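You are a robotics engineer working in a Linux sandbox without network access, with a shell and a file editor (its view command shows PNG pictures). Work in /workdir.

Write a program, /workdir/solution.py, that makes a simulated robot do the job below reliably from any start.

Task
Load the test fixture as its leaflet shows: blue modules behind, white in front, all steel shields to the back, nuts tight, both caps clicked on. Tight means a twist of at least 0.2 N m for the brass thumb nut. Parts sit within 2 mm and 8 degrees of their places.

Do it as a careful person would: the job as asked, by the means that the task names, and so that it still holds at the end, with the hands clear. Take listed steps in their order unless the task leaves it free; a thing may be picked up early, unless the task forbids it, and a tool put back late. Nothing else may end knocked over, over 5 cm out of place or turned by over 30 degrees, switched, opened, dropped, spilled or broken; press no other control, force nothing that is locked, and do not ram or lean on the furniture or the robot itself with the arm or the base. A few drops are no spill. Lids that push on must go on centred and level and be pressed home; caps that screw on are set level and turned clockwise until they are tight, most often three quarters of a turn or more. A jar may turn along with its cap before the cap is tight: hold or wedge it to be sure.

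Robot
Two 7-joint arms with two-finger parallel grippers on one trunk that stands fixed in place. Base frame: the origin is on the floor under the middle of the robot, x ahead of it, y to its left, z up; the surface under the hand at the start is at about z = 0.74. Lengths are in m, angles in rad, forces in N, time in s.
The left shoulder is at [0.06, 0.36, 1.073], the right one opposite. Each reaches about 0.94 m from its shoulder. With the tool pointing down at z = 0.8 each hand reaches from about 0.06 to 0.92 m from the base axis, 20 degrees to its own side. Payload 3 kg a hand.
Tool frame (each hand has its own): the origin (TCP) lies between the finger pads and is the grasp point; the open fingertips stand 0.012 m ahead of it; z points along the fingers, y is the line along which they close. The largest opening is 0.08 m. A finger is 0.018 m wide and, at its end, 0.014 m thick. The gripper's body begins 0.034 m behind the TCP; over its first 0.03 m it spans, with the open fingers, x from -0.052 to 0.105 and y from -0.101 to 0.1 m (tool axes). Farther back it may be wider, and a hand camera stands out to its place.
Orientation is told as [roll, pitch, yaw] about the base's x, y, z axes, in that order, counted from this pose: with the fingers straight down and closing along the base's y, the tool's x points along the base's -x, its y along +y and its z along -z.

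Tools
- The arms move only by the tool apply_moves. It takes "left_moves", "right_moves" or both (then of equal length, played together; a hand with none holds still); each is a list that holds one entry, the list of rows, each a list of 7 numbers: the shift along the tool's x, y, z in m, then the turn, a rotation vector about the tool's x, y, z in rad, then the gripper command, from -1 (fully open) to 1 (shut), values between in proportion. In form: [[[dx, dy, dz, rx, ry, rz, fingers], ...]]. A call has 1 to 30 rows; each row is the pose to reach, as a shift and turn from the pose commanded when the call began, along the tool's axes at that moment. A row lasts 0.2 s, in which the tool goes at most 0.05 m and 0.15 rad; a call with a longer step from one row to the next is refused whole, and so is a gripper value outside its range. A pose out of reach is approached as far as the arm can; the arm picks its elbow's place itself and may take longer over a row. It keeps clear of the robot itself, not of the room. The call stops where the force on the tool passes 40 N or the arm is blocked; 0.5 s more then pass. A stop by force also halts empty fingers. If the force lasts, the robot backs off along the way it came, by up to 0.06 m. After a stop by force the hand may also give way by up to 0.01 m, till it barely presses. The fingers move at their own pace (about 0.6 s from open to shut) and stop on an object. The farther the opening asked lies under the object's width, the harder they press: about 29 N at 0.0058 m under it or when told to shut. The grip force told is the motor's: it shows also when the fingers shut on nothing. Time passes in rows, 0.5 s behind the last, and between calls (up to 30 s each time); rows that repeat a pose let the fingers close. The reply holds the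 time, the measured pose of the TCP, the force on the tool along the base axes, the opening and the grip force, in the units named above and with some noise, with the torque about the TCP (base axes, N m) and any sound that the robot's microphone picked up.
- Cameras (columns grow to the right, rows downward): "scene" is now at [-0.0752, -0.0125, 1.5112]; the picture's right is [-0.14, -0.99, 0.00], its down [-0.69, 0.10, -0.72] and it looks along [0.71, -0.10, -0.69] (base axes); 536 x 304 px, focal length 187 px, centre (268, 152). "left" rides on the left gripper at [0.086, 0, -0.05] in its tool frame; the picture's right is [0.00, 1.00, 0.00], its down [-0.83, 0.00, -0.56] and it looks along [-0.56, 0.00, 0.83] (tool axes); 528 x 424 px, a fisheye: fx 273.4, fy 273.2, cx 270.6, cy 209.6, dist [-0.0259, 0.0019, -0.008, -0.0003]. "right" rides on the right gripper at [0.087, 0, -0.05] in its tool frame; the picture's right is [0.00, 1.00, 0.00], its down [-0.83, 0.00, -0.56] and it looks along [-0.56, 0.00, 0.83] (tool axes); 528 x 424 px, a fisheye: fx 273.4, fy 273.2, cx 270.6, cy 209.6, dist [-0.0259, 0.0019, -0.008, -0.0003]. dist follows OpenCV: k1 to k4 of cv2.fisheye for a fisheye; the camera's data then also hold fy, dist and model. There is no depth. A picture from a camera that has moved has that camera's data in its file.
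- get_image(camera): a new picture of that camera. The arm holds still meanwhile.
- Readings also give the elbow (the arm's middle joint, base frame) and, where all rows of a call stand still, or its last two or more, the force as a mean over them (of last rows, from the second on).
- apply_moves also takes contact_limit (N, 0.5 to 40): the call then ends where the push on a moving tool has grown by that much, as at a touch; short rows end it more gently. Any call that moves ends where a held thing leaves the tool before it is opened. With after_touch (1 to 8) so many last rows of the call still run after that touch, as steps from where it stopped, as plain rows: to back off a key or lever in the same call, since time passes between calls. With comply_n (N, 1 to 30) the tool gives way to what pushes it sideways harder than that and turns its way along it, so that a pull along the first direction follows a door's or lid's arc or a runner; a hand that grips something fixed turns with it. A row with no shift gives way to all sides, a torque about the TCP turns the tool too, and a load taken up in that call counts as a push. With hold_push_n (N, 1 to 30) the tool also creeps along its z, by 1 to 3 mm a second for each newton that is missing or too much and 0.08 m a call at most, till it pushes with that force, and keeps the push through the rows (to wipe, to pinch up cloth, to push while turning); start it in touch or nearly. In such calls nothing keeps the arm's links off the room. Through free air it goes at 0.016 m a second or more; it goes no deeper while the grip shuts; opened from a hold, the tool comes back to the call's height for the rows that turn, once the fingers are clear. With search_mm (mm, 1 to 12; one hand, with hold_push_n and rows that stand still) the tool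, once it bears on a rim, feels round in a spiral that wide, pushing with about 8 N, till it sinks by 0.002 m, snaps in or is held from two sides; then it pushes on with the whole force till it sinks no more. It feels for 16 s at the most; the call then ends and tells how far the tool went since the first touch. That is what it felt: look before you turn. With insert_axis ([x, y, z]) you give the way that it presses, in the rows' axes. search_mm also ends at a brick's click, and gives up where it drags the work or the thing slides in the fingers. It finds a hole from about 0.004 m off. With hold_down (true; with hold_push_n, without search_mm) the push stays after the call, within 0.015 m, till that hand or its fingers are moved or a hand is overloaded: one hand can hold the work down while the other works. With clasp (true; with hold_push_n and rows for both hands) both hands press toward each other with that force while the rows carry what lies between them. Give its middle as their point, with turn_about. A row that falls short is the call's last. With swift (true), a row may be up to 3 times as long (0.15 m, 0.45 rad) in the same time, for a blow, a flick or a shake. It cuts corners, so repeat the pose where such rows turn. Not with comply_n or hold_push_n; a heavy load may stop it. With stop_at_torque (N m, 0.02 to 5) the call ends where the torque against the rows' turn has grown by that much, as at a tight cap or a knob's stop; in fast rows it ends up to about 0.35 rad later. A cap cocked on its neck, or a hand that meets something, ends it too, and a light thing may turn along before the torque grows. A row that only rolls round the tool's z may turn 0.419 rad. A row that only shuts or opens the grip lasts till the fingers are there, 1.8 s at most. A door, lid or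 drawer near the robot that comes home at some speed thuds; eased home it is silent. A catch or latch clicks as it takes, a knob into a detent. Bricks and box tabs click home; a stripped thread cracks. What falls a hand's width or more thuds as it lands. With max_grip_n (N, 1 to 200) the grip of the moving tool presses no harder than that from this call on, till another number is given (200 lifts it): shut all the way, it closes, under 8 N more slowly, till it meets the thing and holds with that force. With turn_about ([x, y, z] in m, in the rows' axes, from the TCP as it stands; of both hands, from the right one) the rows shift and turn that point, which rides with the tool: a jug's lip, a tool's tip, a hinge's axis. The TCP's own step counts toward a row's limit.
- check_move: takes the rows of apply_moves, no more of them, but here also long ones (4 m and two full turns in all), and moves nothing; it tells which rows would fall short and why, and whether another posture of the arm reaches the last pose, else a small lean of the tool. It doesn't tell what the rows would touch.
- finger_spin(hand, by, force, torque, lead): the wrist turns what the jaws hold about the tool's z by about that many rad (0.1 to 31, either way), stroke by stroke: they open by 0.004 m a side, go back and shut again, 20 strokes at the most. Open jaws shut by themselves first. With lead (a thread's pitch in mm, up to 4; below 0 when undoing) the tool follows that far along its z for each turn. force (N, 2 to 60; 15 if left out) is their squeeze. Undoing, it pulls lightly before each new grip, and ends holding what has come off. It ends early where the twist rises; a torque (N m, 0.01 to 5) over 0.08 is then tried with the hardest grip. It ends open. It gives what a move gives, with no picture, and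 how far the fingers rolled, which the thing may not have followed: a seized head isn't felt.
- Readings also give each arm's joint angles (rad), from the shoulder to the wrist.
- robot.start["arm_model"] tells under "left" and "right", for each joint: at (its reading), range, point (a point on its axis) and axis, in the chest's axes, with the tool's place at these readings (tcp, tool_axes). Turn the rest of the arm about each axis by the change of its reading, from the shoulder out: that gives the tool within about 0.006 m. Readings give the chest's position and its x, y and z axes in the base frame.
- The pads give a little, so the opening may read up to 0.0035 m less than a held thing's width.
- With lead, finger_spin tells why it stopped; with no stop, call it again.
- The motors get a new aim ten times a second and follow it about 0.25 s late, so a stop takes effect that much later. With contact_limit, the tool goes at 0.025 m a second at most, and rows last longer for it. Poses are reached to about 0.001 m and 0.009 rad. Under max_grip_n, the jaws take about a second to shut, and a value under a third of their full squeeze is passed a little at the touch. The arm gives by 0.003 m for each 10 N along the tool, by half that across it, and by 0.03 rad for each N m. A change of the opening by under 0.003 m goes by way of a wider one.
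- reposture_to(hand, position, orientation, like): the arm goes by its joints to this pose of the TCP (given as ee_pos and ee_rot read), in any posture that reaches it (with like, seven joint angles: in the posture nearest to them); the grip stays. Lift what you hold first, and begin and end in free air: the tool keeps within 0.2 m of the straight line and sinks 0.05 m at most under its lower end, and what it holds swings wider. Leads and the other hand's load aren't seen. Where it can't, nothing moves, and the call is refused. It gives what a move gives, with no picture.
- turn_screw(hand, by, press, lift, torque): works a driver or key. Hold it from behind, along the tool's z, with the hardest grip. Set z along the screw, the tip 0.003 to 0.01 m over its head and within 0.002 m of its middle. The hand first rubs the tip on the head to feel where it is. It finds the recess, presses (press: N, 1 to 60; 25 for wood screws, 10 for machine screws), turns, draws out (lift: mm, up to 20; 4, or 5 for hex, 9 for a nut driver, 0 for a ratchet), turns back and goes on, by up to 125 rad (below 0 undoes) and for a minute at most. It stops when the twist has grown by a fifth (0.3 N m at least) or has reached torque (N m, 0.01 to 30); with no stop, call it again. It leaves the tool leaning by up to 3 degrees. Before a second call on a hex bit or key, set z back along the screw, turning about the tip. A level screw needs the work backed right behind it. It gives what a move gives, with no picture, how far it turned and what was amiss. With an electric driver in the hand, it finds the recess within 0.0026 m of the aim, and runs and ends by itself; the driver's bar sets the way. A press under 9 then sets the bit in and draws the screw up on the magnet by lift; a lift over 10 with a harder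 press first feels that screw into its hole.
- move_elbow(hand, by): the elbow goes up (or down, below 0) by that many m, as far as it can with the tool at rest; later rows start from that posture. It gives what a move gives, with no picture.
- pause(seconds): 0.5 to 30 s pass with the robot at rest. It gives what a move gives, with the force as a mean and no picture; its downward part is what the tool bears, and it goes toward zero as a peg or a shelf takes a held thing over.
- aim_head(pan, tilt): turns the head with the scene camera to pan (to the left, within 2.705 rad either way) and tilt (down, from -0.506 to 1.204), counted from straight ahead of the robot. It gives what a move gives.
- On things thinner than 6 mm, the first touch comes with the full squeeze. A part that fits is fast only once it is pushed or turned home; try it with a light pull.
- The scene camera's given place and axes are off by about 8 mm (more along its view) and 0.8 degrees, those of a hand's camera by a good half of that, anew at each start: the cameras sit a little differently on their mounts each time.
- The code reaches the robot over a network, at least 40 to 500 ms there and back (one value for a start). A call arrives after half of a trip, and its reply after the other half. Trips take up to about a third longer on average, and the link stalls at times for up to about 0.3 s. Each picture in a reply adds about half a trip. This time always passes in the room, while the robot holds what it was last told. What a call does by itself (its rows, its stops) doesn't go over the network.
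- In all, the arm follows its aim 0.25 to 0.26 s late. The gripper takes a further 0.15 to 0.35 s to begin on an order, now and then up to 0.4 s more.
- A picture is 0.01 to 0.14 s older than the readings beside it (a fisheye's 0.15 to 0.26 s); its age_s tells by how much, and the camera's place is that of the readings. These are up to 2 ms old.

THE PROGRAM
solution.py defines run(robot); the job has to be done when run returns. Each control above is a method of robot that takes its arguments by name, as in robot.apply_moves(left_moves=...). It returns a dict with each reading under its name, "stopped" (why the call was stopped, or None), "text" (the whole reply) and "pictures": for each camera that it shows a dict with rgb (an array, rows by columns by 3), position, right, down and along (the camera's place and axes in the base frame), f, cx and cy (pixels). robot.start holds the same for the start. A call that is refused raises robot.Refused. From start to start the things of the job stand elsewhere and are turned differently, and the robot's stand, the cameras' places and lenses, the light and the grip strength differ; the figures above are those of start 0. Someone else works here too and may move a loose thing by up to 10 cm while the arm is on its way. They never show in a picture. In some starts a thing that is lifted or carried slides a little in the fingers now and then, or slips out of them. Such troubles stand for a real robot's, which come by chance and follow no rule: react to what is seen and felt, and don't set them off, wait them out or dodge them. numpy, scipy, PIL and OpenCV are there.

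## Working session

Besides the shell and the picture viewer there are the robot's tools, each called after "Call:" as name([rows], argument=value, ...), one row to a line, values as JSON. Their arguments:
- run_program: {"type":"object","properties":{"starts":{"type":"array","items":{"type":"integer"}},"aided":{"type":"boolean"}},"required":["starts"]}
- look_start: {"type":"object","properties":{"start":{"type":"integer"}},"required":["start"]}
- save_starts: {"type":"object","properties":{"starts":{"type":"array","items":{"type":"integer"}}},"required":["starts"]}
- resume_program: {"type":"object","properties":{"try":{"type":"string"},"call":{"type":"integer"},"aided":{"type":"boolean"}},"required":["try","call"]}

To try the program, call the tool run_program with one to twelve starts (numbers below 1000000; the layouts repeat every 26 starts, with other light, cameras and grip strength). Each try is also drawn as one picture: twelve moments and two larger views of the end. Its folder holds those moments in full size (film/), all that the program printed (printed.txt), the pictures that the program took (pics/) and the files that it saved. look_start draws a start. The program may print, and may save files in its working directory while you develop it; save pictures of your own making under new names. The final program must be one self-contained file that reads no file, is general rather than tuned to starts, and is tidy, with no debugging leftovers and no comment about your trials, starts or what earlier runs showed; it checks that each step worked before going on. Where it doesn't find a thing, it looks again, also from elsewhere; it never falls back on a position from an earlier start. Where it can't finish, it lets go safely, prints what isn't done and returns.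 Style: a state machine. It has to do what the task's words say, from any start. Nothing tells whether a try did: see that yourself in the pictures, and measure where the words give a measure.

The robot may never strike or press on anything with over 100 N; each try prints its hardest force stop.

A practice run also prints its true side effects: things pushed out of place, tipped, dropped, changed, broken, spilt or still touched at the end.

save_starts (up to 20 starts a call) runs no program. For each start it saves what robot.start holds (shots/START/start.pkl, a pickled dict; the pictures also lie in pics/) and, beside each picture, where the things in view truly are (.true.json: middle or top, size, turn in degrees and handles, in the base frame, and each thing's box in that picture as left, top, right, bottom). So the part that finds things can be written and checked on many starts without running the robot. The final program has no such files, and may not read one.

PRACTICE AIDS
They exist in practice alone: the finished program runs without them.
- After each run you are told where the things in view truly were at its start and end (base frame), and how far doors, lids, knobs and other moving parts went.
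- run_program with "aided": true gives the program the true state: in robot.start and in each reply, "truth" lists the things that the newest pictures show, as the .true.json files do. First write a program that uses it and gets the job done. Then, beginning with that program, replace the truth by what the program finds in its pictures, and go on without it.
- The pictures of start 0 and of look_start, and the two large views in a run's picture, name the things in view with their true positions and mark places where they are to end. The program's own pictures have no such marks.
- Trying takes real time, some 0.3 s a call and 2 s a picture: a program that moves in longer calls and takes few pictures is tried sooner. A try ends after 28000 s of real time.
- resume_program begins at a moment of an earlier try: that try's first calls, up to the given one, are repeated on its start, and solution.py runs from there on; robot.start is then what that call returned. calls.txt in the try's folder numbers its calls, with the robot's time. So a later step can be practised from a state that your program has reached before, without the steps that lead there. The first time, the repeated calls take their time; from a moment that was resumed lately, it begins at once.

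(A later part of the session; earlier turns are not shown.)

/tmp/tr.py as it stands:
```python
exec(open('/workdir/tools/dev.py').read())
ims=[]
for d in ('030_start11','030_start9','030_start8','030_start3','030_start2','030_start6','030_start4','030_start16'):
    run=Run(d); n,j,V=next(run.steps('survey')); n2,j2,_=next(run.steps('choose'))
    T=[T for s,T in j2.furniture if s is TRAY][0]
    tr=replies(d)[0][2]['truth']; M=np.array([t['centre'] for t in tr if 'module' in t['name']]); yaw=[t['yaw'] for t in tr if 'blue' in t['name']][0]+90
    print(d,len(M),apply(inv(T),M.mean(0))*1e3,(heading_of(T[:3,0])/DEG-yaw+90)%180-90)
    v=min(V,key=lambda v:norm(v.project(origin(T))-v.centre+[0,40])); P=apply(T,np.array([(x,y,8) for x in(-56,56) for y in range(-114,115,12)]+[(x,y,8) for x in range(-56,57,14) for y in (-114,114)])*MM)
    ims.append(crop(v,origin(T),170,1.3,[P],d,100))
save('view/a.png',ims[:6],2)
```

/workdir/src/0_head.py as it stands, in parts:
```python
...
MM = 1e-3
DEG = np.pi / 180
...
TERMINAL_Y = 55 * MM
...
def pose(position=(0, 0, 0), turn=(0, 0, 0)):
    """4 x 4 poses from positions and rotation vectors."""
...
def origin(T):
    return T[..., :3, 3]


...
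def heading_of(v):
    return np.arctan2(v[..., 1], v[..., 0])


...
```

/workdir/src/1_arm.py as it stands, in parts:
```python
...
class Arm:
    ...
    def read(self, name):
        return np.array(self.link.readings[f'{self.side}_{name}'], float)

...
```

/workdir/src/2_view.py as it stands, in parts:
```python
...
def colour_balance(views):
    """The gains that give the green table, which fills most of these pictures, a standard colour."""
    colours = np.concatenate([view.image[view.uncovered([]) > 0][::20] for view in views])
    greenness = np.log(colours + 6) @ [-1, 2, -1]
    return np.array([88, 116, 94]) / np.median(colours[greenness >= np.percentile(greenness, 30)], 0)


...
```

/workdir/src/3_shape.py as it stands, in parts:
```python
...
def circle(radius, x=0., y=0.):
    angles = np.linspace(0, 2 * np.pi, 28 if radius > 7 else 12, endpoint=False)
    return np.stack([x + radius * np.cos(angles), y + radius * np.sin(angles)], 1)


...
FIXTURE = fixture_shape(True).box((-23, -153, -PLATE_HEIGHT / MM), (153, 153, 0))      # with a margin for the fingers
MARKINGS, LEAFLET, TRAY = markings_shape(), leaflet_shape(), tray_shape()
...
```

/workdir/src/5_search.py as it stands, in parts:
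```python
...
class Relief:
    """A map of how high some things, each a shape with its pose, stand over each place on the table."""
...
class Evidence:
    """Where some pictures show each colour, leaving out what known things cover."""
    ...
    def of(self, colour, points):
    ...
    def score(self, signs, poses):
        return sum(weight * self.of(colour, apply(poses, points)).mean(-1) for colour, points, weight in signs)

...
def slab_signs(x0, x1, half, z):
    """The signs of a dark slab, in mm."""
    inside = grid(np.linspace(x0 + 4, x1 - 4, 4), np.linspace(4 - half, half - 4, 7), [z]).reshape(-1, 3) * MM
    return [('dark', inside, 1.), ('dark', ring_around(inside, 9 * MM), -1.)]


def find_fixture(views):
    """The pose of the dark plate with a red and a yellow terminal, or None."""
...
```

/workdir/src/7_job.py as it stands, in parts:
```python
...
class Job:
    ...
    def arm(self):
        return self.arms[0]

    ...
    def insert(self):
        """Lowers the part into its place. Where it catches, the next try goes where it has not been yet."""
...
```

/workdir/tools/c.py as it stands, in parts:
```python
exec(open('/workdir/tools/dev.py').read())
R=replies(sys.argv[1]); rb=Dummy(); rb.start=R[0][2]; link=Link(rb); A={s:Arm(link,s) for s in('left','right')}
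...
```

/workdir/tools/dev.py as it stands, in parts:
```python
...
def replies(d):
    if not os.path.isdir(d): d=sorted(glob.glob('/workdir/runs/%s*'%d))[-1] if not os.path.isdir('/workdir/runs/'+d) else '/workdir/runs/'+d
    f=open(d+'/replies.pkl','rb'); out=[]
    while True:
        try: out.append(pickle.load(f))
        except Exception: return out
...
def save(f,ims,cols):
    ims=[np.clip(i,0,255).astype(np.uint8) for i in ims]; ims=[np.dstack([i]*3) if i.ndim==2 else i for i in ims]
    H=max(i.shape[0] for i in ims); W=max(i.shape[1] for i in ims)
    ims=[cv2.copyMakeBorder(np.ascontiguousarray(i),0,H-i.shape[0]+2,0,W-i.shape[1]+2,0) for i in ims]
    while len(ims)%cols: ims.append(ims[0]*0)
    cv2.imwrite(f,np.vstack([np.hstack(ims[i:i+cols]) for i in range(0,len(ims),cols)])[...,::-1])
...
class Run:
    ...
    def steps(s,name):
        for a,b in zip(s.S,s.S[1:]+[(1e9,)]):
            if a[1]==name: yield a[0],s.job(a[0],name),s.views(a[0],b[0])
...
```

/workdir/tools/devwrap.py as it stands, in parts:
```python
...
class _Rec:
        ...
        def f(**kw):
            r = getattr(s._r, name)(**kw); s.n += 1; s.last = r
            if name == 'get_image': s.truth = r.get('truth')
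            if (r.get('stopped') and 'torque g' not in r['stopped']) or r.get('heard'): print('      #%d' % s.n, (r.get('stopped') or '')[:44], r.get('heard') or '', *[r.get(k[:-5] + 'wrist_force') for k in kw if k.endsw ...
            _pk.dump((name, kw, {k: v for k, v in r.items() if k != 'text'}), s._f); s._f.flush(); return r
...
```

View /workdir/view/a.png

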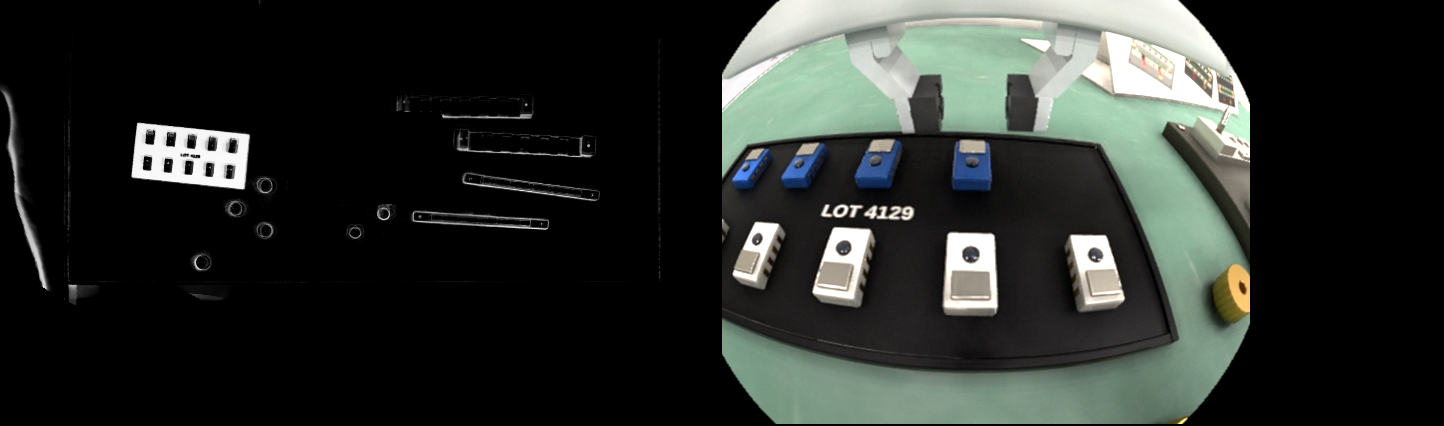

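```bash
cd /workdir; sed -i "s/    T=\[T for s,T in j2.furniture if s is TRAY\]\[0\]/    T=([T for s,T in j2.furniture if s is TRAY]+[pose((.83,.26,.74))])[0]; print(len(j2.furniture),end=' ')/" /tmp/tr.py; python3 /tmp/tr.py
```

```text
1 030_start11 10 [-3.1 -1.9  8. ] -14.0
2 030_start9 10 [-2.16 -0.9   8.16] 0.18690290550796362
2 030_start8 10 [1.94 0.79 8.25] -0.03582090329632592
2 030_start3 10 [3.26 0.62 7.91] -0.4894622493261096
2 030_start2 10 [3.32 0.63 7.65] -0.30163320417412365
2 030_start6 10 [ 2.74 -0.91  7.98] -0.1985600793587281
2 030_start4 10 [ 3.35 -0.53  8.28] -0.5048469065235963
1 030_start16 10 [ -8.3 -10.    8. ] -18.0
```

View /workdir/view/a.png

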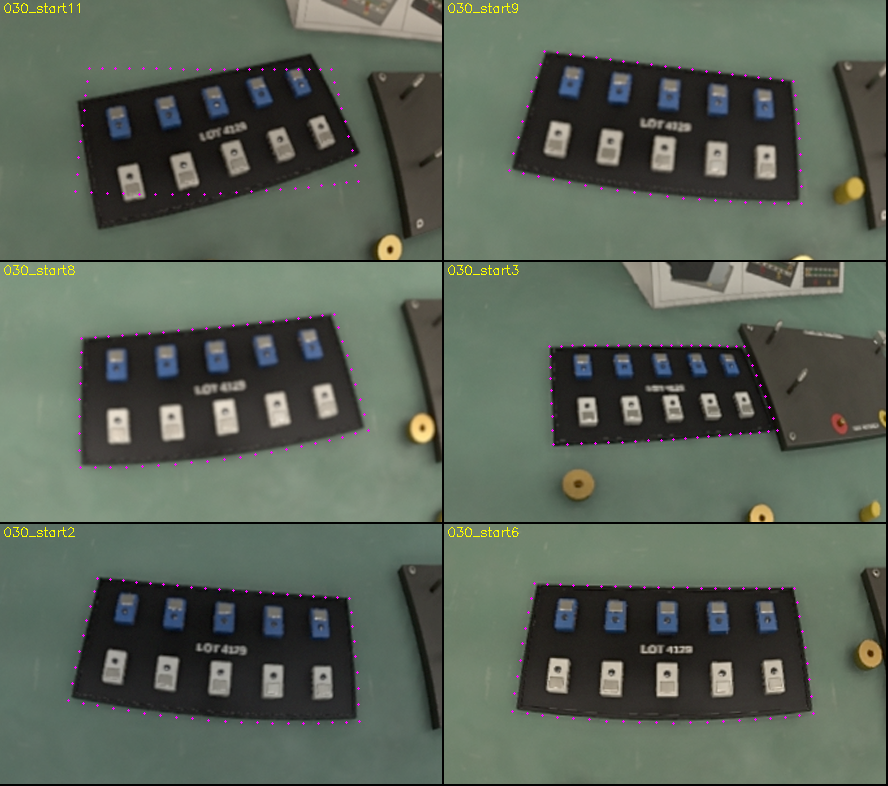

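```bash
cd /workdir; cat > /tmp/tr2.py <<'E'
exec(open('/workdir/tools/dev.py').read())
ims=[]
for d in ('030_start11','030_start16','030_start9','030_start3'):
    run=Run(d); n,j,V=next(run.steps('survey')); n2,j2,_=next(run.steps('choose'))
    tr=replies(d)[0][2]['truth']; M=np.array([t['centre'] for t in tr if 'module' in t['name']]); yaw=[t['yaw'] for t in tr if 'blue' in t['name']][0]+90
    T=pose([*M.mean(0)[:2],.74],yaw*DEG*Z); L=[f for f in j2.furniture if f[0] is LEAFLET]
    E=Evidence(V,[(FIXTURE,j.fixture)]+L); sg=slab_signs(-55,55,113,4)
    print(d,[E.score([s],T[None]) for s in sg],origin(L[0][1]),heading_of(L[0][1][:3,0])/DEG)
    ims.append(E.of('dark',np.insert(Relief.CELLS,2,.744,-1))[::-1,::-1]*255)
    if d[-1]=='3':
        n,j,V=next(run.steps('locate')); V=run.V[:8]
        for s in('left','right'): run.A[s].balance=colour_balance([v for v in V if v.arm.side==s])
        E=Evidence(V,[]); discs = [(colour, np.c_[circle(9, 0, side * TERMINAL_Y / MM)[::4], np.zeros(7)] * MM, .5) for colour, side in (('red', 1), ('yellow', -1))]
        print([E.score([s],run.F[None]) for s in discs+slab_signs(-20,150,150,0)],[find_fixture(V) is not None for _ in range(6)])
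        ims.append(np.dstack([E.of(c,np.insert(Relief.CELLS,2,.754,-1))[::-1,::-1]*255 for c in('red','yellow','dark')]))
save('view/a.png',[ims[0],ims[1],ims[2],ims[4]],2)
E
python3 /tmp/tr2.py
```

```text
030_start11 [array([0.76]), array([-0.])] [ 0.93 -0.04  0.74] -0.9313443840869733
030_start16 [array([0.75]), array([-0.])] [0.95 0.04 0.74] -4.984764994423023
030_start9 [array([0.76]), array([-0.])] [0.99 0.08 0.74] 2.958304653166323
030_start3 [array([0.73]), array([-0.])] [0.95 0.   0.74] 13.78394806188007
[array([0.31]), array([0.25]), array([0.74]), array([-0.38])] [False, False, False, False, False, False]
```

View /workdir/view/a.png

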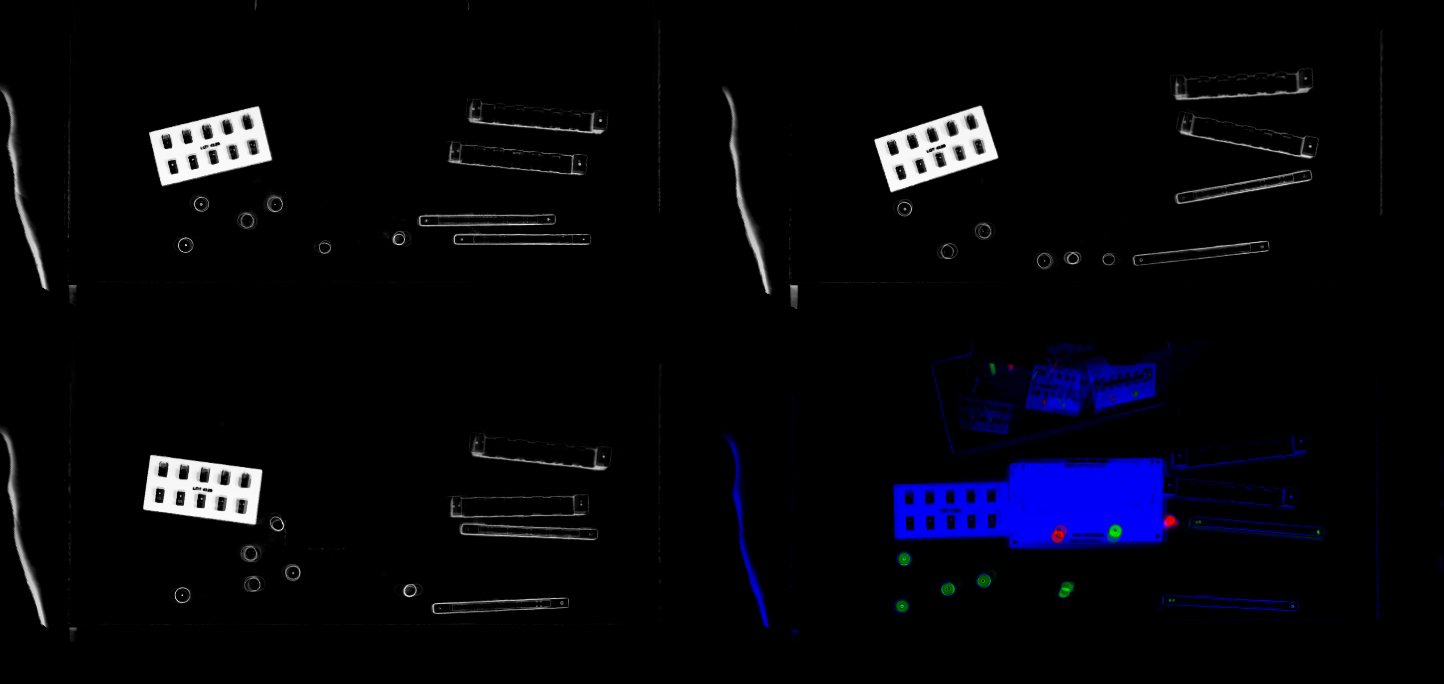

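```bash
cd /workdir; wc src/*.py; cat src/0_head.py src/1_arm.py
```

```text
  129   570  3979 src/0_head.py
  148   825  6929 src/1_arm.py
   97   592  4976 src/2_view.py
  279  1827 13697 src/3_shape.py
  134   975  6991 src/4_kinds.py
  196  1503 11863 src/5_search.py
  173  1278 10708 src/6_plan.py
  431  2150 19944 src/7_job.py
 1587  9720 79087 total
"""Loads the test fixture: two nest bars, ten modules, two contact bars, four nuts, two caps.

A state machine (class Job) finds the fixture and calibrates both hand cameras on it. Then it takes the
leaflet's steps in their order: look at a part, plan a grasp, pick, carry, set down, check. A part that one
grasp cannot bring home is set down on the table and taken anew. Lengths are in m and angles in rad.
"""
import itertools
import operator

import cv2
import numpy as np
from scipy import ndimage
from scipy.spatial.transform import Rotation

MM = 1e-3
DEG = np.pi / 180
X, Y, Z = np.eye(3)
RANDOM = np.random.default_rng(0)

TABLE_Z = .74
PLATE_HEIGHT = 14 * MM

# The fixture's own frame lies on the plate, midway between the terminals: x to the back, y to the left.
TERMINAL_Y = 55 * MM
FRONT_ROW, BACK_ROW = 44.2 * MM, 116.2 * MM
STUD_Y = 122 * MM
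STUD_HEIGHT = 41 * MM
POCKETS_Y = np.arange(-2, 3) * 38 * MM
LENS_X = -4       # mm from a module's middle; its shield is on the other side


class Trouble(Exception):
    """A step went wrong in a way that a fresh look may put right."""


class CannotFinish(Exception):
    """The job cannot go on."""


# ------------------------------------------------------------------------------------------- geometry

def norm(v):
    return np.linalg.norm(v, axis=-1)


def unit(v):
    return v / np.maximum(norm(v), 1e-12)[..., None]


def dot(a, b):
    return (a * b).sum(-1)


def wrap(angle):
    return (angle + np.pi) % (2 * np.pi) - np.pi


def pose(position=(0, 0, 0), turn=(0, 0, 0)):
    """4 x 4 poses from positions and rotation vectors."""
    position, turn = np.broadcast_arrays(position, turn)
    T = np.zeros((*turn.shape[:-1], 4, 4))
    T[..., :3, :3] = Rotation.from_rotvec(turn.reshape(-1, 3).astype(float)).as_matrix().reshape(*turn.shape, 3)
    T[..., :3, 3], T[..., 3, 3] = position, 1
    return T


def origin(T):
    return T[..., :3, 3]


def apply(T, points):
    return np.asarray(points) @ np.swapaxes(T[..., :3, :3], -1, -2) + (origin(T) if T.ndim == 2 else origin(T)[..., None, :])


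def shifted(T, by):
    shift = np.zeros((*np.shape(by)[:-1], 4, 4))
    shift[..., :3, 3] = by
    return T + shift


def nudged(T, motion):
    """T shifted by motion[:3] and turned about its own origin by motion[3:], both in base axes."""
    return pose(origin(T) + motion[..., :3], motion[..., 3:]) @ shifted(T, -origin(T))


def motion_between(A, B):
    """The motion that nudges A into B."""
    return np.r_[origin(B) - origin(A), Rotation.from_matrix(B[:3, :3] @ A[:3, :3].T).as_rotvec()]


def heading_of(v):
    return np.arctan2(v[..., 1], v[..., 0])


def tilt_of(T):
    return np.arccos(np.clip(T[..., 2, 2], -1, 1))


def turns(degrees):
    """Poses turned about the vertical."""
    return pose(turn=np.array(degrees)[..., None] * DEG * Z)


def tool_pose(position, heading=0., pitch=0., roll=0.):
    """Fingers down with the camera facing along heading; pitch leans the fingertips that way."""
    return pose(position, heading * Z) @ pose(turn=-pitch * Y) @ pose(turn=roll * X) @ pose(turn=np.pi * Y)


def grid(*axes):
    return np.stack(np.meshgrid(*axes, indexing='ij'), -1)


def fill_boxes(boxes, spacing):
    """Points throughout some axis-aligned boxes, each given by its low and high corner."""
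    blocks = [grid(*[np.linspace(a, b, int((b - a) / spacing) + 2) for a, b in box.T]) for box in boxes]
    return np.concatenate([block.reshape(-1, 3) for block in blocks])


def entry_into_boxes(eye, rays, low, high):
    """How many ray lengths from the eye each ray enters the first of some axis-aligned boxes."""
    eye, inverse = eye[..., None, :], 1 / np.where(abs(rays) < 1e-9, 1e-9, rays)[..., None, :]
    a, b = (low - eye) * inverse, (high - eye) * inverse
    near, far = np.minimum(a, b).max(-1), np.maximum(a, b).min(-1)
    return np.where((near < far) & (near > 0), near, np.inf).min(-1, initial=np.inf)


inv = np.linalg.inv
first_item = operator.itemgetter(0)


# ------------------------------------------------------------------------------------------- the arms

class Link:
    """Calls the robot and keeps its newest readings and all that it heard."""

    def __init__(self, robot):
        self.robot = robot
        self.readings = robot.start
        self.sounds = []
        self.stops = 0

    def call(self, control, **arguments):
        self.readings = getattr(self.robot, control)(**arguments)
        self.stops += bool(self.readings['stopped'])
        if self.readings.get('heard'):
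            self.sounds.append(str(self.readings['heard']))
        return self.readings


class Arm:
    ARM_LENGTH, HAND_LENGTH, WRIST_OFFSET = .7194, .207, .088
    TWIST_RANGE = 150 * DEG
    FULL_OPENING = .08
    SCATTER = np.diag([.7 * MM] * 3 + [.0035] * 3) ** 2       # of the poses reached about those commanded
    CAMERA, GAZE = np.array([.087, 0, -.05]), np.array([-.563, 0, .826])

    def __init__(self, link, side):
        self.link, self.side = link, side
        self.sign = 1 if side == 'left' else -1
        self.shoulder = np.array([.06, .36 * self.sign, 1.073])
        self.home = tool_pose([.5, .56 * self.sign, 1.])
        self.mount = np.eye(4)                # the camera's true pose, counted from its stated one
        self.balance = np.ones(3)             # colour gains that even out the camera's cast
        self.opening = self.FULL_OPENING
        self.aim = self.pose                  # the commanded pose, from which rows count, as reckoned
        self.doubt, self.stops = self.SCATTER, 0

    def read(self, name):
        return np.array(self.link.readings[f'{self.side}_{name}'], float)

    @property
    def pose(self):
        roll, pitch, yaw = self.read('ee_rot')
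        return tool_pose(self.read('ee_pos'), yaw, -pitch, roll)

    @property
    def width(self):
        return float(self.read('width'))

    @property
    def force(self):
        return self.read('mean force' if f'{self.side}_mean force' in self.link.readings else 'wrist_force')

    def slack(self, T):
        """How much farther than these poses the arm could stretch."""
        z = T[..., :3, 2]
        wrist = origin(T) - self.HAND_LENGTH * z - self.shoulder
        along = dot(wrist, z)
        return self.ARM_LENGTH - np.hypot(along, norm(wrist - along[..., None] * z) - self.WRIST_OFFSET)

    def wrist_axes(self, position, z):
        """The tool's x and y with the last joint in the middle of its range."""
        forearm = unit((position - self.HAND_LENGTH * z - self.shoulder) * [1, 1, 0]) - .3 * Z
        x = unit(dot(forearm, z)[..., None] * z - forearm)
        x = unit(x + self.sign * np.cross(z, x))
        return x, np.cross(z, x)

    def twist(self, T):
        """How far these poses take the last joint from the middle of its range."""
        x, y = self.wrist_axes(origin(T), T[..., :3, 2])
        return np.arctan2(dot(T[..., :3, 0], y), dot(T[..., :3, 0], x))

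    def reaches(self, T, slack=5 * MM):
        outward = unit((origin(T) - self.shoulder) * [1, 1, 0])
        return (self.slack(T) > slack) & (abs(self.twist(T)) < self.TWIST_RANGE) & (dot(T[..., :3, 2], outward) > -.45)

    def way(self, start, goal, step=.04):
        """Poses on the straight line to the goal, the wrist turning the way round that its joint allows."""
        twists = self.twist(start), self.twist(goal)
        lean = np.arccos(np.clip(start[:3, 2] @ goal[:3, 2], -1, 1))
        count = max(norm(origin(goal) - origin(start)) / step, (abs(twists[1] - twists[0]) + 1.3 * lean) / .1)
        poses = []
        for t in np.linspace(0, 1, int(count) + 2)[1:]:
            T = (1 - t) * start + t * goal
            z, twist = unit(T[:3, 2]), (1 - t) * twists[0] + t * twists[1]
            x, y = self.wrist_axes(origin(T), z)
            x = x * np.cos(twist) + y * np.sin(twist)
            T[:3, :3] = np.stack([x, np.cross(z, x), z], 1)
            poses.append(T)
        return poses

    def follow(self, poses, free=True, **options):
        """Moves through the poses; tells why it stopped early, or None. free: they end out of contact."""
        if self.stops != self.link.stops:
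            self.doubt = self.doubt + self.SCATTER
        steps = [self.aim]
        for T in poses:
            last, motion = steps[-1], motion_between(steps[-1], T)
            count = int(max(norm(motion[:3]) / .047, norm(motion[3:]) / .142) / (3 if 'swift' in options else 1)) + 1
            steps += [nudged(last, motion * (i + 1) / count) for i in range(count)]
        for first in range(1, len(steps), 30):
            batch = steps[first:first + 30]
            fingers = 1 - 2 * self.opening / self.FULL_OPENING
            rows = [[*motion_between(np.eye(4), inv(self.aim) @ T).tolist(), fingers] for T in batch]
            stopped = self.link.call('apply_moves', **{f'{self.side}_moves': [rows]}, **options)['stopped']
            self.reckon(batch[-1], stopped)
            if stopped:
                return stopped
        return self.take_bearings() if free else None

    def reckon(self, goal, stopped):
        """Keeps track of the commanded pose and its covariance. A stop may reset the command of either hand."""
        lever = np.eye(6)
        lever[:3, 3:] = np.cross(origin(goal) - origin(self.aim), np.eye(3))
        self.aim, self.doubt = goal, lever @ self.doubt @ lever.T + .003 * self.SCATTER
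        if stopped and "row's line" in stopped:
            self.aim = shifted(goal, origin(self.pose) - origin(goal))
            self.doubt[:3, :3] += np.eye(3) * MM ** 2
        elif stopped:
            self.aim, self.doubt = self.pose, self.SCATTER
        self.stops = self.link.stops

    def take_bearings(self):
        """Corrects the reckoned command by the pose reached in free air; tells if that is far off."""
        error, spread = motion_between(self.aim, self.pose), self.doubt + self.SCATTER
        if error @ inv(spread) @ error > 10 ** 2:
            self.aim, self.doubt = self.pose, 4 * self.SCATTER
            return 'it fell short'
        gain = self.doubt @ inv(spread)
        self.aim, self.doubt = nudged(self.aim, gain @ error), self.doubt - gain @ self.doubt
        return None

    def move(self, goal, step=.04, rest=0, **options):
        return self.follow(self.way(self.aim, goal, step) + [goal] * rest, **options)

    def grip(self, opening, **options):
        self.opening = float(np.clip(opening, 0, self.FULL_OPENING))
        self.follow([self.aim] * 2, free=False, **options)

    def viewpoint(self, target, distance, heading=0., pitch=0., roll=0.):
        """The tool pose from which the camera looks straight at the target."""
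        T = tool_pose(target, heading, pitch, roll)
        return shifted(T, -T[:3, :3] @ (self.CAMERA + distance * self.GAZE))

    def picture(self):
        return View(self.link.robot.get_image(camera=self.side)['pictures'][self.side], self)
```

```bash
cd /workdir; cat src/2_view.py src/3_shape.py
```

```text
# ------------------------------------------------------------------------------------------- pictures

class View:
    """One picture of a hand camera (a fisheye)."""

    def __init__(self, picture, arm):
        self.arm, self.tool = arm, arm.pose
        self.image = cv2.GaussianBlur(np.asarray(picture['rgb'], np.float32), (0, 0), .6)
        axes = np.stack([picture['right'], picture['down'], picture['along']], 1)
        self.stated = pose(picture['position'], Rotation.from_matrix(axes).as_rotvec())
        self.focus = np.array([picture['f'], picture['fy']])
        self.centre = np.array([picture['cx'], picture['cy']])
        self.lens = np.r_[np.array(picture['dist'])[::-1], 1]
        gap = arm.width / 2 / MM
        self.hand = np.array([[(-10, gap - .5, -8), (10, gap + 16, 13)], [(-10, -gap - 16, -8), (10, .5 - gap, 13)],
                              [(-12, gap + 5, -18), (12, gap + 24, -4)], [(-12, -gap - 24, -18), (12, -gap - 5, -4)],
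                              [(-12, gap + 8, -40), (12, gap + 30, -16)], [(-12, -gap - 30, -40), (12, -gap - 8, -16)],
                              [(-22, -105, -100), (22, 105, -32)]]) * MM

    @property
    def camera(self):
        return self.stated @ self.arm.mount

    @property
    def eye(self):
        return origin(self.camera)

    def project(self, points):
        q = apply(inv(self.camera), points)
        radius = np.maximum(np.hypot(q[..., 0], q[..., 1]), 1e-12)
        angle = np.minimum(np.arctan2(radius, q[..., 2]), 1.3)
        return q[..., :2] * (angle * np.polyval(self.lens, angle ** 2) / radius)[..., None] * self.focus + self.centre

    def frames(self, pixels):
        """Which pixels lie well inside the picture's lit circle."""
        size = np.array(self.image.shape[1::-1])
        return (pixels > 5).all(-1) & (pixels < size - 6).all(-1) & (norm((pixels - self.centre) / self.focus) < .98)

    def sees(self, points):
        """Which points are in the picture and not behind the camera's own hand."""
        to_tool = inv(self.tool)
        eye = apply(to_tool, self.eye)
        behind = entry_into_boxes(eye, apply(to_tool, points) - eye, self.hand[:, 0], self.hand[:, 1]) < 1
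        return self.frames(self.project(points)) & ~behind

    def uncovered(self, things):
        """A mask of the pixels that show neither the hand nor any of the things, each a shape with its pose."""
        mask = self.frames(grid(*map(np.arange, self.image.shape[:2]))[..., ::-1]).astype(np.uint8)
        for boxes, T in [(self.hand, self.tool)] + [(shape.boxes, T) for shape, T in things]:
            for box in boxes:
                pixels = self.project(apply(T, fill_boxes([box], .04)))
                if (norm((pixels - self.centre) / self.focus) < 1.1).any():
                    cv2.fillConvexPoly(mask, cv2.convexHull(pixels.round().astype(np.int32)), 0)
        return cv2.erode(mask, np.ones((7, 7))).astype(np.float32)

    def sample(self, pixels):
        """The colours at a two-dimensional array of pixels."""
        return cv2.remap(self.image, pixels.astype(np.float32), None, cv2.INTER_LINEAR, borderMode=cv2.BORDER_REPLICATE)

    def likeness(self, colour, points):
        """From 0 to 1, how much a two-dimensional array of points has the named colour."""
        return likeness(colour, self.sample(self.project(points)) * self.arm.balance)


def colour_balance(views):
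    """The gains that give the green table, which fills most of these pictures, a standard colour."""
    colours = np.concatenate([view.image[view.uncovered([]) > 0][::20] for view in views])
    greenness = np.log(colours + 6) @ [-1, 2, -1]
    return np.array([88, 116, 94]) / np.median(colours[greenness >= np.percentile(greenness, 30)], 0)


def likeness(colour, rgb):
    def above(value, limit, margin):
        return np.clip(.5 + (value - limit) / (2 * margin), 0, 1)

    r, g, b = np.moveaxis(np.log(rgb + 6), -1, 0)
    warm, cold, light = r - g, b - g, rgb.mean(-1)
    if colour == 'table':
        return above(-warm, .13, .04) * above(warm, -.5, .06) * above(-abs(cold + .18), -.2, .05) * above(light, 38, 8)
    if colour == 'green':
        return above(-warm, .42, .12) * above(-cold, .15, .1)
    if colour == 'red':
        return above(warm, .65, .15)
    if colour == 'yellow':
        return above(-cold, .75, .3) * above(-abs(warm - .15), -.22, .06)
    if colour == 'brass':
        return np.maximum(above(-cold, .33, .1) * above(-abs(warm - .22), -.3, .06), above(light, 215, 15) * above(r - b, .15, .05))
    if colour == 'blue':
        return above(b - r, .4, .15) * above(cold, .15, .1)
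    if colour == 'pale':
        return above(warm, -.12, .04) * above(b - r, -.4, .08) * above(r - b, -.25, .08) * above(light, 68, 18)
    if colour == 'dark':
        grey = above(warm, -.16, .05) * above(b - r, -.6, .1) * above(r - b, -.4, .1)
        return np.maximum(above(-light, -95, 25) * grey, above(-light, -34, 8))
    raise ValueError(colour)


# ------------------------------------------------------------------------------------------- shapes

def rectangle(x0, x1, y0, y1):
    return np.array([(x0, y0), (x1, y0), (x1, y1), (x0, y1)], float)


def circle(radius, x=0., y=0.):
    angles = np.linspace(0, 2 * np.pi, 28 if radius > 7 else 12, endpoint=False)
    return np.stack([x + radius * np.cos(angles), y + radius * np.sin(angles)], 1)


class Shape:
    """What a thing looks like: points along its edges, coloured spots and boxes that block the view. Built in mm."""

    def __init__(self, spacing):
        self.spacing = spacing
        self.edges = np.zeros((0, 4, 3))       # point, tangent and the normals of the two faces that meet there
        self.sharp = np.zeros(0, bool)         # other edges show only against the background
        self.boxes = np.zeros((0, 2, 3))
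        self.spots = {}                        # colour: points and their normals

    def edge(self, a, b, first, second, sharp=True):
        count = int(norm(b - a) / self.spacing) + 1
        new = [((a + (b - a) * (i + .5) / count) * MM, unit(b - a), first, second) for i in range(count)]
        self.edges, self.sharp = np.concatenate([self.edges, new]), np.r_[self.sharp, [sharp] * count]

    def spot(self, colour, points, normal=Z):
        new = [(np.array(point) * MM, normal) for point in points]
        self.spots[colour] = np.concatenate([self.spots.get(colour, np.zeros((0, 2, 3))), new])
        return self

    def mark(self, outline, z, normal=Z):
        corners = np.c_[outline, np.full(len(outline), z)]
        for a, b in zip(corners, np.roll(corners, -1, 0)):
            self.edge(a, b, normal, normal)
        return self

    def prism(self, outline, z0, z1, colour=None, ends=(True, True)):
        corners, rise, square = np.c_[outline, np.full(len(outline), z0)], (z1 - z0) * Z, len(outline) == 4
        following = np.roll(corners, -1, 0)
        normals = unit(np.cross(following - corners, Z))
        for a, b, normal, before in zip(corners, following, normals, np.roll(normals, 1, 0)):
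            if ends[0]:
                self.edge(a, b, normal, -Z)
            if ends[1]:
                self.edge(a + rise, b + rise, normal, Z)
            self.edge(a, a + rise, normal, before, square)
            if colour:
                count = int(norm(b - a) / self.spacing / 3) + 1
                self.spot(colour, [a + (b - a) * (i + .5) / count + rise * t for i in range(count) for t in (.25, .75)], normal)
        for share in [(.5, .5, 0)] if square else [(.36, .36, 0), (.48, .18, 0), (.18, .48, 0)]:
            middle, half = corners.mean(0), np.ptp(corners, axis=0) * share
            self.box(middle - half, middle + half + rise)
        return self

    def box(self, low, high):
        self.boxes = np.concatenate([self.boxes, np.array([[low, high]]) * MM])
        return self

    def hides(self, T, eye, points):
        to_shape = inv(T)
        eye = apply(to_shape, eye)
        margin = .4 * MM
        return entry_into_boxes(eye, apply(to_shape, points) - eye, self.boxes[:, 0] + margin, self.boxes[:, 1] - margin) < 1


def fixture_shape(with_plate):
    shape = Shape(5)
    for side in (-1, 1):
        shape.mark(circle(13, 0, side * TERMINAL_Y / MM), 0)
        shape.prism(circle(4, 0, side * TERMINAL_Y / MM), 0, 10, ends=(False, False))
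        for row in (FRONT_ROW, BACK_ROW):
            shape.prism(circle(3, row / MM, side * STUD_Y / MM), 2, 36, ends=(False, False))
        for x in (-10, 140):
            shape.mark(circle(3.8, x, side * 140), .5)
    if with_plate:
        shape.spacing = 12
        shape.prism(rectangle(-20, 150, -150, 150), -PLATE_HEIGHT / MM, 0)
    return shape


def markings_shape():
    """What on the fixture has the colour of a part: its terminals and its lettering."""
    shape = Shape(5).box((-14, -36, 0), (-2, 36, .5)).box((138, -46, 0), (149, 46, .5))
    for side in (-1, 1):
        shape.prism(circle(13, 0, side * TERMINAL_Y / MM), 0, .5).prism(circle(4, 0, side * TERMINAL_Y / MM), 0, 13)
    return shape


def leaflet_shape():
    """The room that the leaflet takes up as it leans back from its foot."""
    shape, steps = Shape(10), [0, 3, 7, 12, 20, 30, 45, 65, 90, 130]
    for front, back in zip(steps, steps[1:]):
        shape.box((front, -213, 0), (140, 213, back * np.tan(66 * DEG)))
    return shape


def tray_shape():
    shape = Shape(10).box((-56, -114, 0), (56, 114, 4))
    for x, y in ((-56, -114), (52, 110)):
        shape.box((x, -114, 0), (x + 4, 114, 8)).box((-56, y, 0), (56, y + 4, 8))
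    return shape


def module_shape(colour):
    shape = Shape(2).prism(rectangle(-12.9, 12.9, -7.3, 7.3), 0, 5.7, colour)
    shape.mark(circle(2.9, LENS_X), 6.6).mark(rectangle(2, 11.1, -5.5, 5.5), 7.7).box((-7, -5.5, 5), (11.1, 5.5, 6.8))
    shape.spot(colour, [(x, y, 6) for x in (-10.5, -6, -1) for y in (-5.3, 5.3)] + [(-10, 0, 6)])
    return shape.spot(colour, [(x, y, 0) for x in (-10, -5, 0, 5, 10) for y in (-3, 0, 3)], -Z)


def nut_shape():
    shape = Shape(2.5).prism(circle(12.6), 5, 15, 'brass').prism(circle(6), 0, 5, 'brass')
    shape.mark(circle(3.1), 15).mark(circle(3.1), 0, -Z)
    return shape.spot('brass', [(*p, 15) for p in circle(9)]).spot('brass', [(*p, 5) for p in circle(10)], -Z)


def cap_shape(colour):
    shape = Shape(2.5).prism(circle(9), 0, 22.2, colour).mark(circle(5), 0, -Z)
    return shape.spot(colour, [(*p, 22) for p in circle(6)]).spot(colour, [(*p, 0) for p in circle(6.9)], -Z)


def nest_shape():
    shape = Shape(7).prism(rectangle(-17, 17, -110, 110), 0, 7.1)
    shape.spacing = 3.5
    for side in (-1, 1):
        y = side * STUD_Y / MM
        shape.prism(rectangle(-17, 17, y - 12, y + 12), 0, 16.6).mark(circle(3.5, 0, y), 16.6).mark(circle(3.5, 0, y), 0, -Z)
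        shape.spot('pale', [(*p, 17) for p in rectangle(-11, 11, y - 8, y + 8)])
        for y in POCKETS_Y / MM:
            shape.prism(rectangle(side * 15.3 - 1.5, side * 15.3 + 1.5, y - 10.9, y + 10.9), 7.1, 11.3, ends=(False, True))
    for z, normal in ((8, Z), (0, -Z)):
        shape.spot('pale', [(x, y, z) for x in (-9, 9) for y in range(-95, 96, 19)], normal)
    for side in (-1, 1):
        shape.spot('pale', [(17 * side, y, 4) for y in range(-120, 121, 30)], side * X)
    return shape


def contact_shape():
    shape = Shape(6).prism(rectangle(-8, 8, -134, 134), .7, 10, 'brass').mark(rectangle(-6.7, 6.7, -100, 100), 10.5)
    for side in (-1, 1):
        shape.mark(circle(3.65, 0, side * STUD_Y / MM), 10).mark(circle(3.65, 0, side * STUD_Y / MM), 0, -Z)
        shape.spot('brass', [(x, side * y, 10) for x in (-4, 4) for y in (105, 113, 130)])
    shape.spot('green', [(0, y, 11) for y in range(-95, 96, 5)])
    return shape.spot('brass', [(0, y, 0) for y in range(-95, 96, 19)], -Z)


FIXTURE = fixture_shape(True).box((-23, -153, -PLATE_HEIGHT / MM), (153, 153, 0))      # with a margin for the fingers
MARKINGS, LEAFLET, TRAY = markings_shape(), leaflet_shape(), tray_shape()


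# ------------------------------------------------------------------------------------------- fitting shapes to pictures

class Edges:
    """The visible edges of a shape in one view, with the picture's contrast on lines across them."""
    STEP = .5

    def __init__(self, shape, T, view, span, blockers=()):
        self.view = view
        sight = apply(inv(T), view.eye) - shape.edges[:, 0]
        first, second = dot(sight, shape.edges[:, 2]) > 0, dot(sight, shape.edges[:, 3]) > 0
        edges = shape.edges[(first ^ second) | (first & shape.sharp)]
        edges = edges[in_sight(apply(T, edges[:, 0]), view, [(shape, T), *blockers])]
        self.points, self.count = edges[:, 0], len(edges)
        if not self.count:
            return
        points = apply(T, self.points)
        self.pixels = view.project(points)
        slopes = (view.project(points[:, None] + 1e-4 * np.eye(3)) - self.pixels[:, None]) / 1e-4
        along = unit(np.einsum('nij,ni->nj', slopes, edges[:, 1] @ T[:3, :3].T))
        self.across = along[:, ::-1] * [1, -1]
        pull = np.einsum('nij,nj->ni', slopes, self.across)
        self.jacobian = np.c_[pull, np.cross(points - origin(T), pull)]     # pixels for each unit of motion
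        offsets = np.arange(-span - 1, span + 1.1, self.STEP)
        strip = view.sample(self.pixels[:, None] + self.across[:, None] * offsets[:, None])
        slope = norm(strip[:, 2:] - strip[:, :-2]) / (.06 * strip[:, 1:-1].mean(-1) + 4)
        before, here, after = slope[:, :-2], slope[:, 1:-1], slope[:, 2:]
        self.strength = np.where((here > before) & (here >= after), here ** 2 / (1 + here ** 2), 0)
        between = (before - after) / np.minimum(before - 2 * here + after, -1e-6) / 2
        self.offsets = offsets[2:-2] + self.STEP * np.clip(between, -.5, .5)

    def nearest(self, tolerance):
        """For each point, how many pixels off its best match in the picture lies, and how good that is."""
        merit = self.strength * np.exp(-.5 * (self.offsets / tolerance) ** 2)
        rows, best = np.arange(self.count), merit.argmax(1)
        return self.offsets[rows, best], merit[rows, best]


def in_sight(points, view, blockers):
    seen, eye = view.sees(points), view.eye
    for shape, T in blockers:
        seen &= ~shape.hides(T, eye, points)
    return seen


def edges_in(views, shape, T, span, blockers):
    return [edges for edges in (Edges(shape, T, view, span, blockers) for view in views) if edges.count]


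def freedom(x=0., y=0., z=0., tilt=0., yaw=0.):
    """The motions that a fit may make, one column each, from typical sizes in mm and degrees."""
    sizes = np.array([x * MM, y * MM, z * MM, tilt * DEG, tilt * DEG, yaw * DEG])
    return np.diag(sizes)[:, sizes > 0]


def fit(shape, T, views, motions, blockers=(), span=12):
    """Moves a shape onto the edges in the pictures: a random search, then least squares."""
    found = edges_in(views, shape, T, span, blockers)
    if not found:
        return T
    strength = np.concatenate([edges.strength for edges in found])
    jacobian = np.concatenate([edges.jacobian for edges in found]) @ motions
    best = np.zeros(motions.shape[1])
    for spread, tolerance in ((1, 2), (.4, 1.3), (.15, .9)):
        bell = -.5 * (np.arange(-8, 9) * Edges.STEP / tolerance) ** 2
        merit = np.exp(ndimage.grey_dilation(np.log(strength + 1e-3), structure=bell[None]))
        merit[:, [0, -1]] = 0
        trials = best + spread * np.r_[[0 * best], RANDOM.normal(size=(120 * len(best), len(best)))]
        columns = np.clip((trials @ jacobian.T + span) / Edges.STEP + .5, 0, merit.shape[1] - 1).astype(int)
        best = trials[(merit[np.arange(len(merit)), columns].mean(1) - .004 * dot(trials, trials)).argmax()]
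    T = nudged(T, motions @ best)
    for tolerance in (1.6, 1.1, .8):
        found = edges_in(views, shape, T, 4, blockers)
        if not found:
            break
        offsets, merit = np.concatenate([edges.nearest(tolerance) for edges in found], 1)
        jacobian = np.concatenate([edges.jacobian for edges in found]) @ motions
        weighted = jacobian.T * merit
        step = np.linalg.solve(weighted @ jacobian + np.eye(len(best)), weighted @ offsets - best)
        T, best = nudged(T, motions @ step), best + step
    return T


def edge_support(shape, T, views, blockers=()):
    found = edges_in(views, shape, T, 3, blockers)
    return sum(edges.nearest(1.)[1].sum() for edges in found) / (sum(edges.count for edges in found) + 8)


def colour_support(shape, T, views, blockers=()):
    total, count = 0., 1.
    for view, (colour, spots) in itertools.product(views, shape.spots.items()):
        points = apply(T, spots[:, 0])
        weights = np.clip(dot(unit(view.eye - points), spots[:, 1] @ T[:3, :3].T) - .15, 0, 1)
        weights *= in_sight(points, view, [(shape, T), *blockers])
        total, count = total + weights @ view.likeness(colour, points[None])[0], count + weights.sum()
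    return total / count


def calibrate(fixture, views, arms):
    """Fits the fixture's pose and the cameras' mounts to pictures of the fixture from many sides."""
    whole, marks = fixture_shape(True), fixture_shape(False)
    typical = np.r_[50, 50, 2, 100, np.tile([5, 5, 5, 10, 10, 10], len(arms))] * 1e-3

    def adopt(values):
        values = values * typical
        for arm, mount in zip(arms, values[4:].reshape(-1, 6)):
            arm.mount = pose(mount[:3], mount[3:])
        return nudged(fixture, np.r_[values[:3], 0, 0, values[3]])

    def residuals(values):
        T = adopt(values)
        return np.concatenate([dot(e.view.project(apply(T, e.points)) - e.pixels, e.across) for e in found]) - offsets

    values = np.zeros(len(typical))
    adopt(values)
    seen = [fit(whole, fixture, [view], freedom(7, 7, 3, 0, 1), span=36) for view in views]
    seen = [fit(whole, T, [view], freedom(2, 2, 2, .5, .5)) for T, view in zip(seen, views)]
    for tolerance in (2, 2, 1.2, .8):
        found = [edges for T, view in zip(seen, views) for edges in edges_in([view], marks, T, 5, ())]
        offsets, merit = np.concatenate([edges.nearest(tolerance) for edges in found], 1)
        for scale in (8, 3, 1, .5):
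            error = residuals(values)
            jacobian = np.stack([(residuals(values + d) - error) / .01 for d in .01 * np.eye(len(values))], 1)
            weighted = jacobian.T * merit / (1 + (error / scale / tolerance) ** 2)
            values = values - np.linalg.solve(weighted @ jacobian + np.eye(len(values)), weighted @ error + values)
        seen = [adopt(values)] * len(views)
    return seen[0], min(edge_support(marks, seen[0], [view for view in views if view.arm is arm]) for arm in arms)
```

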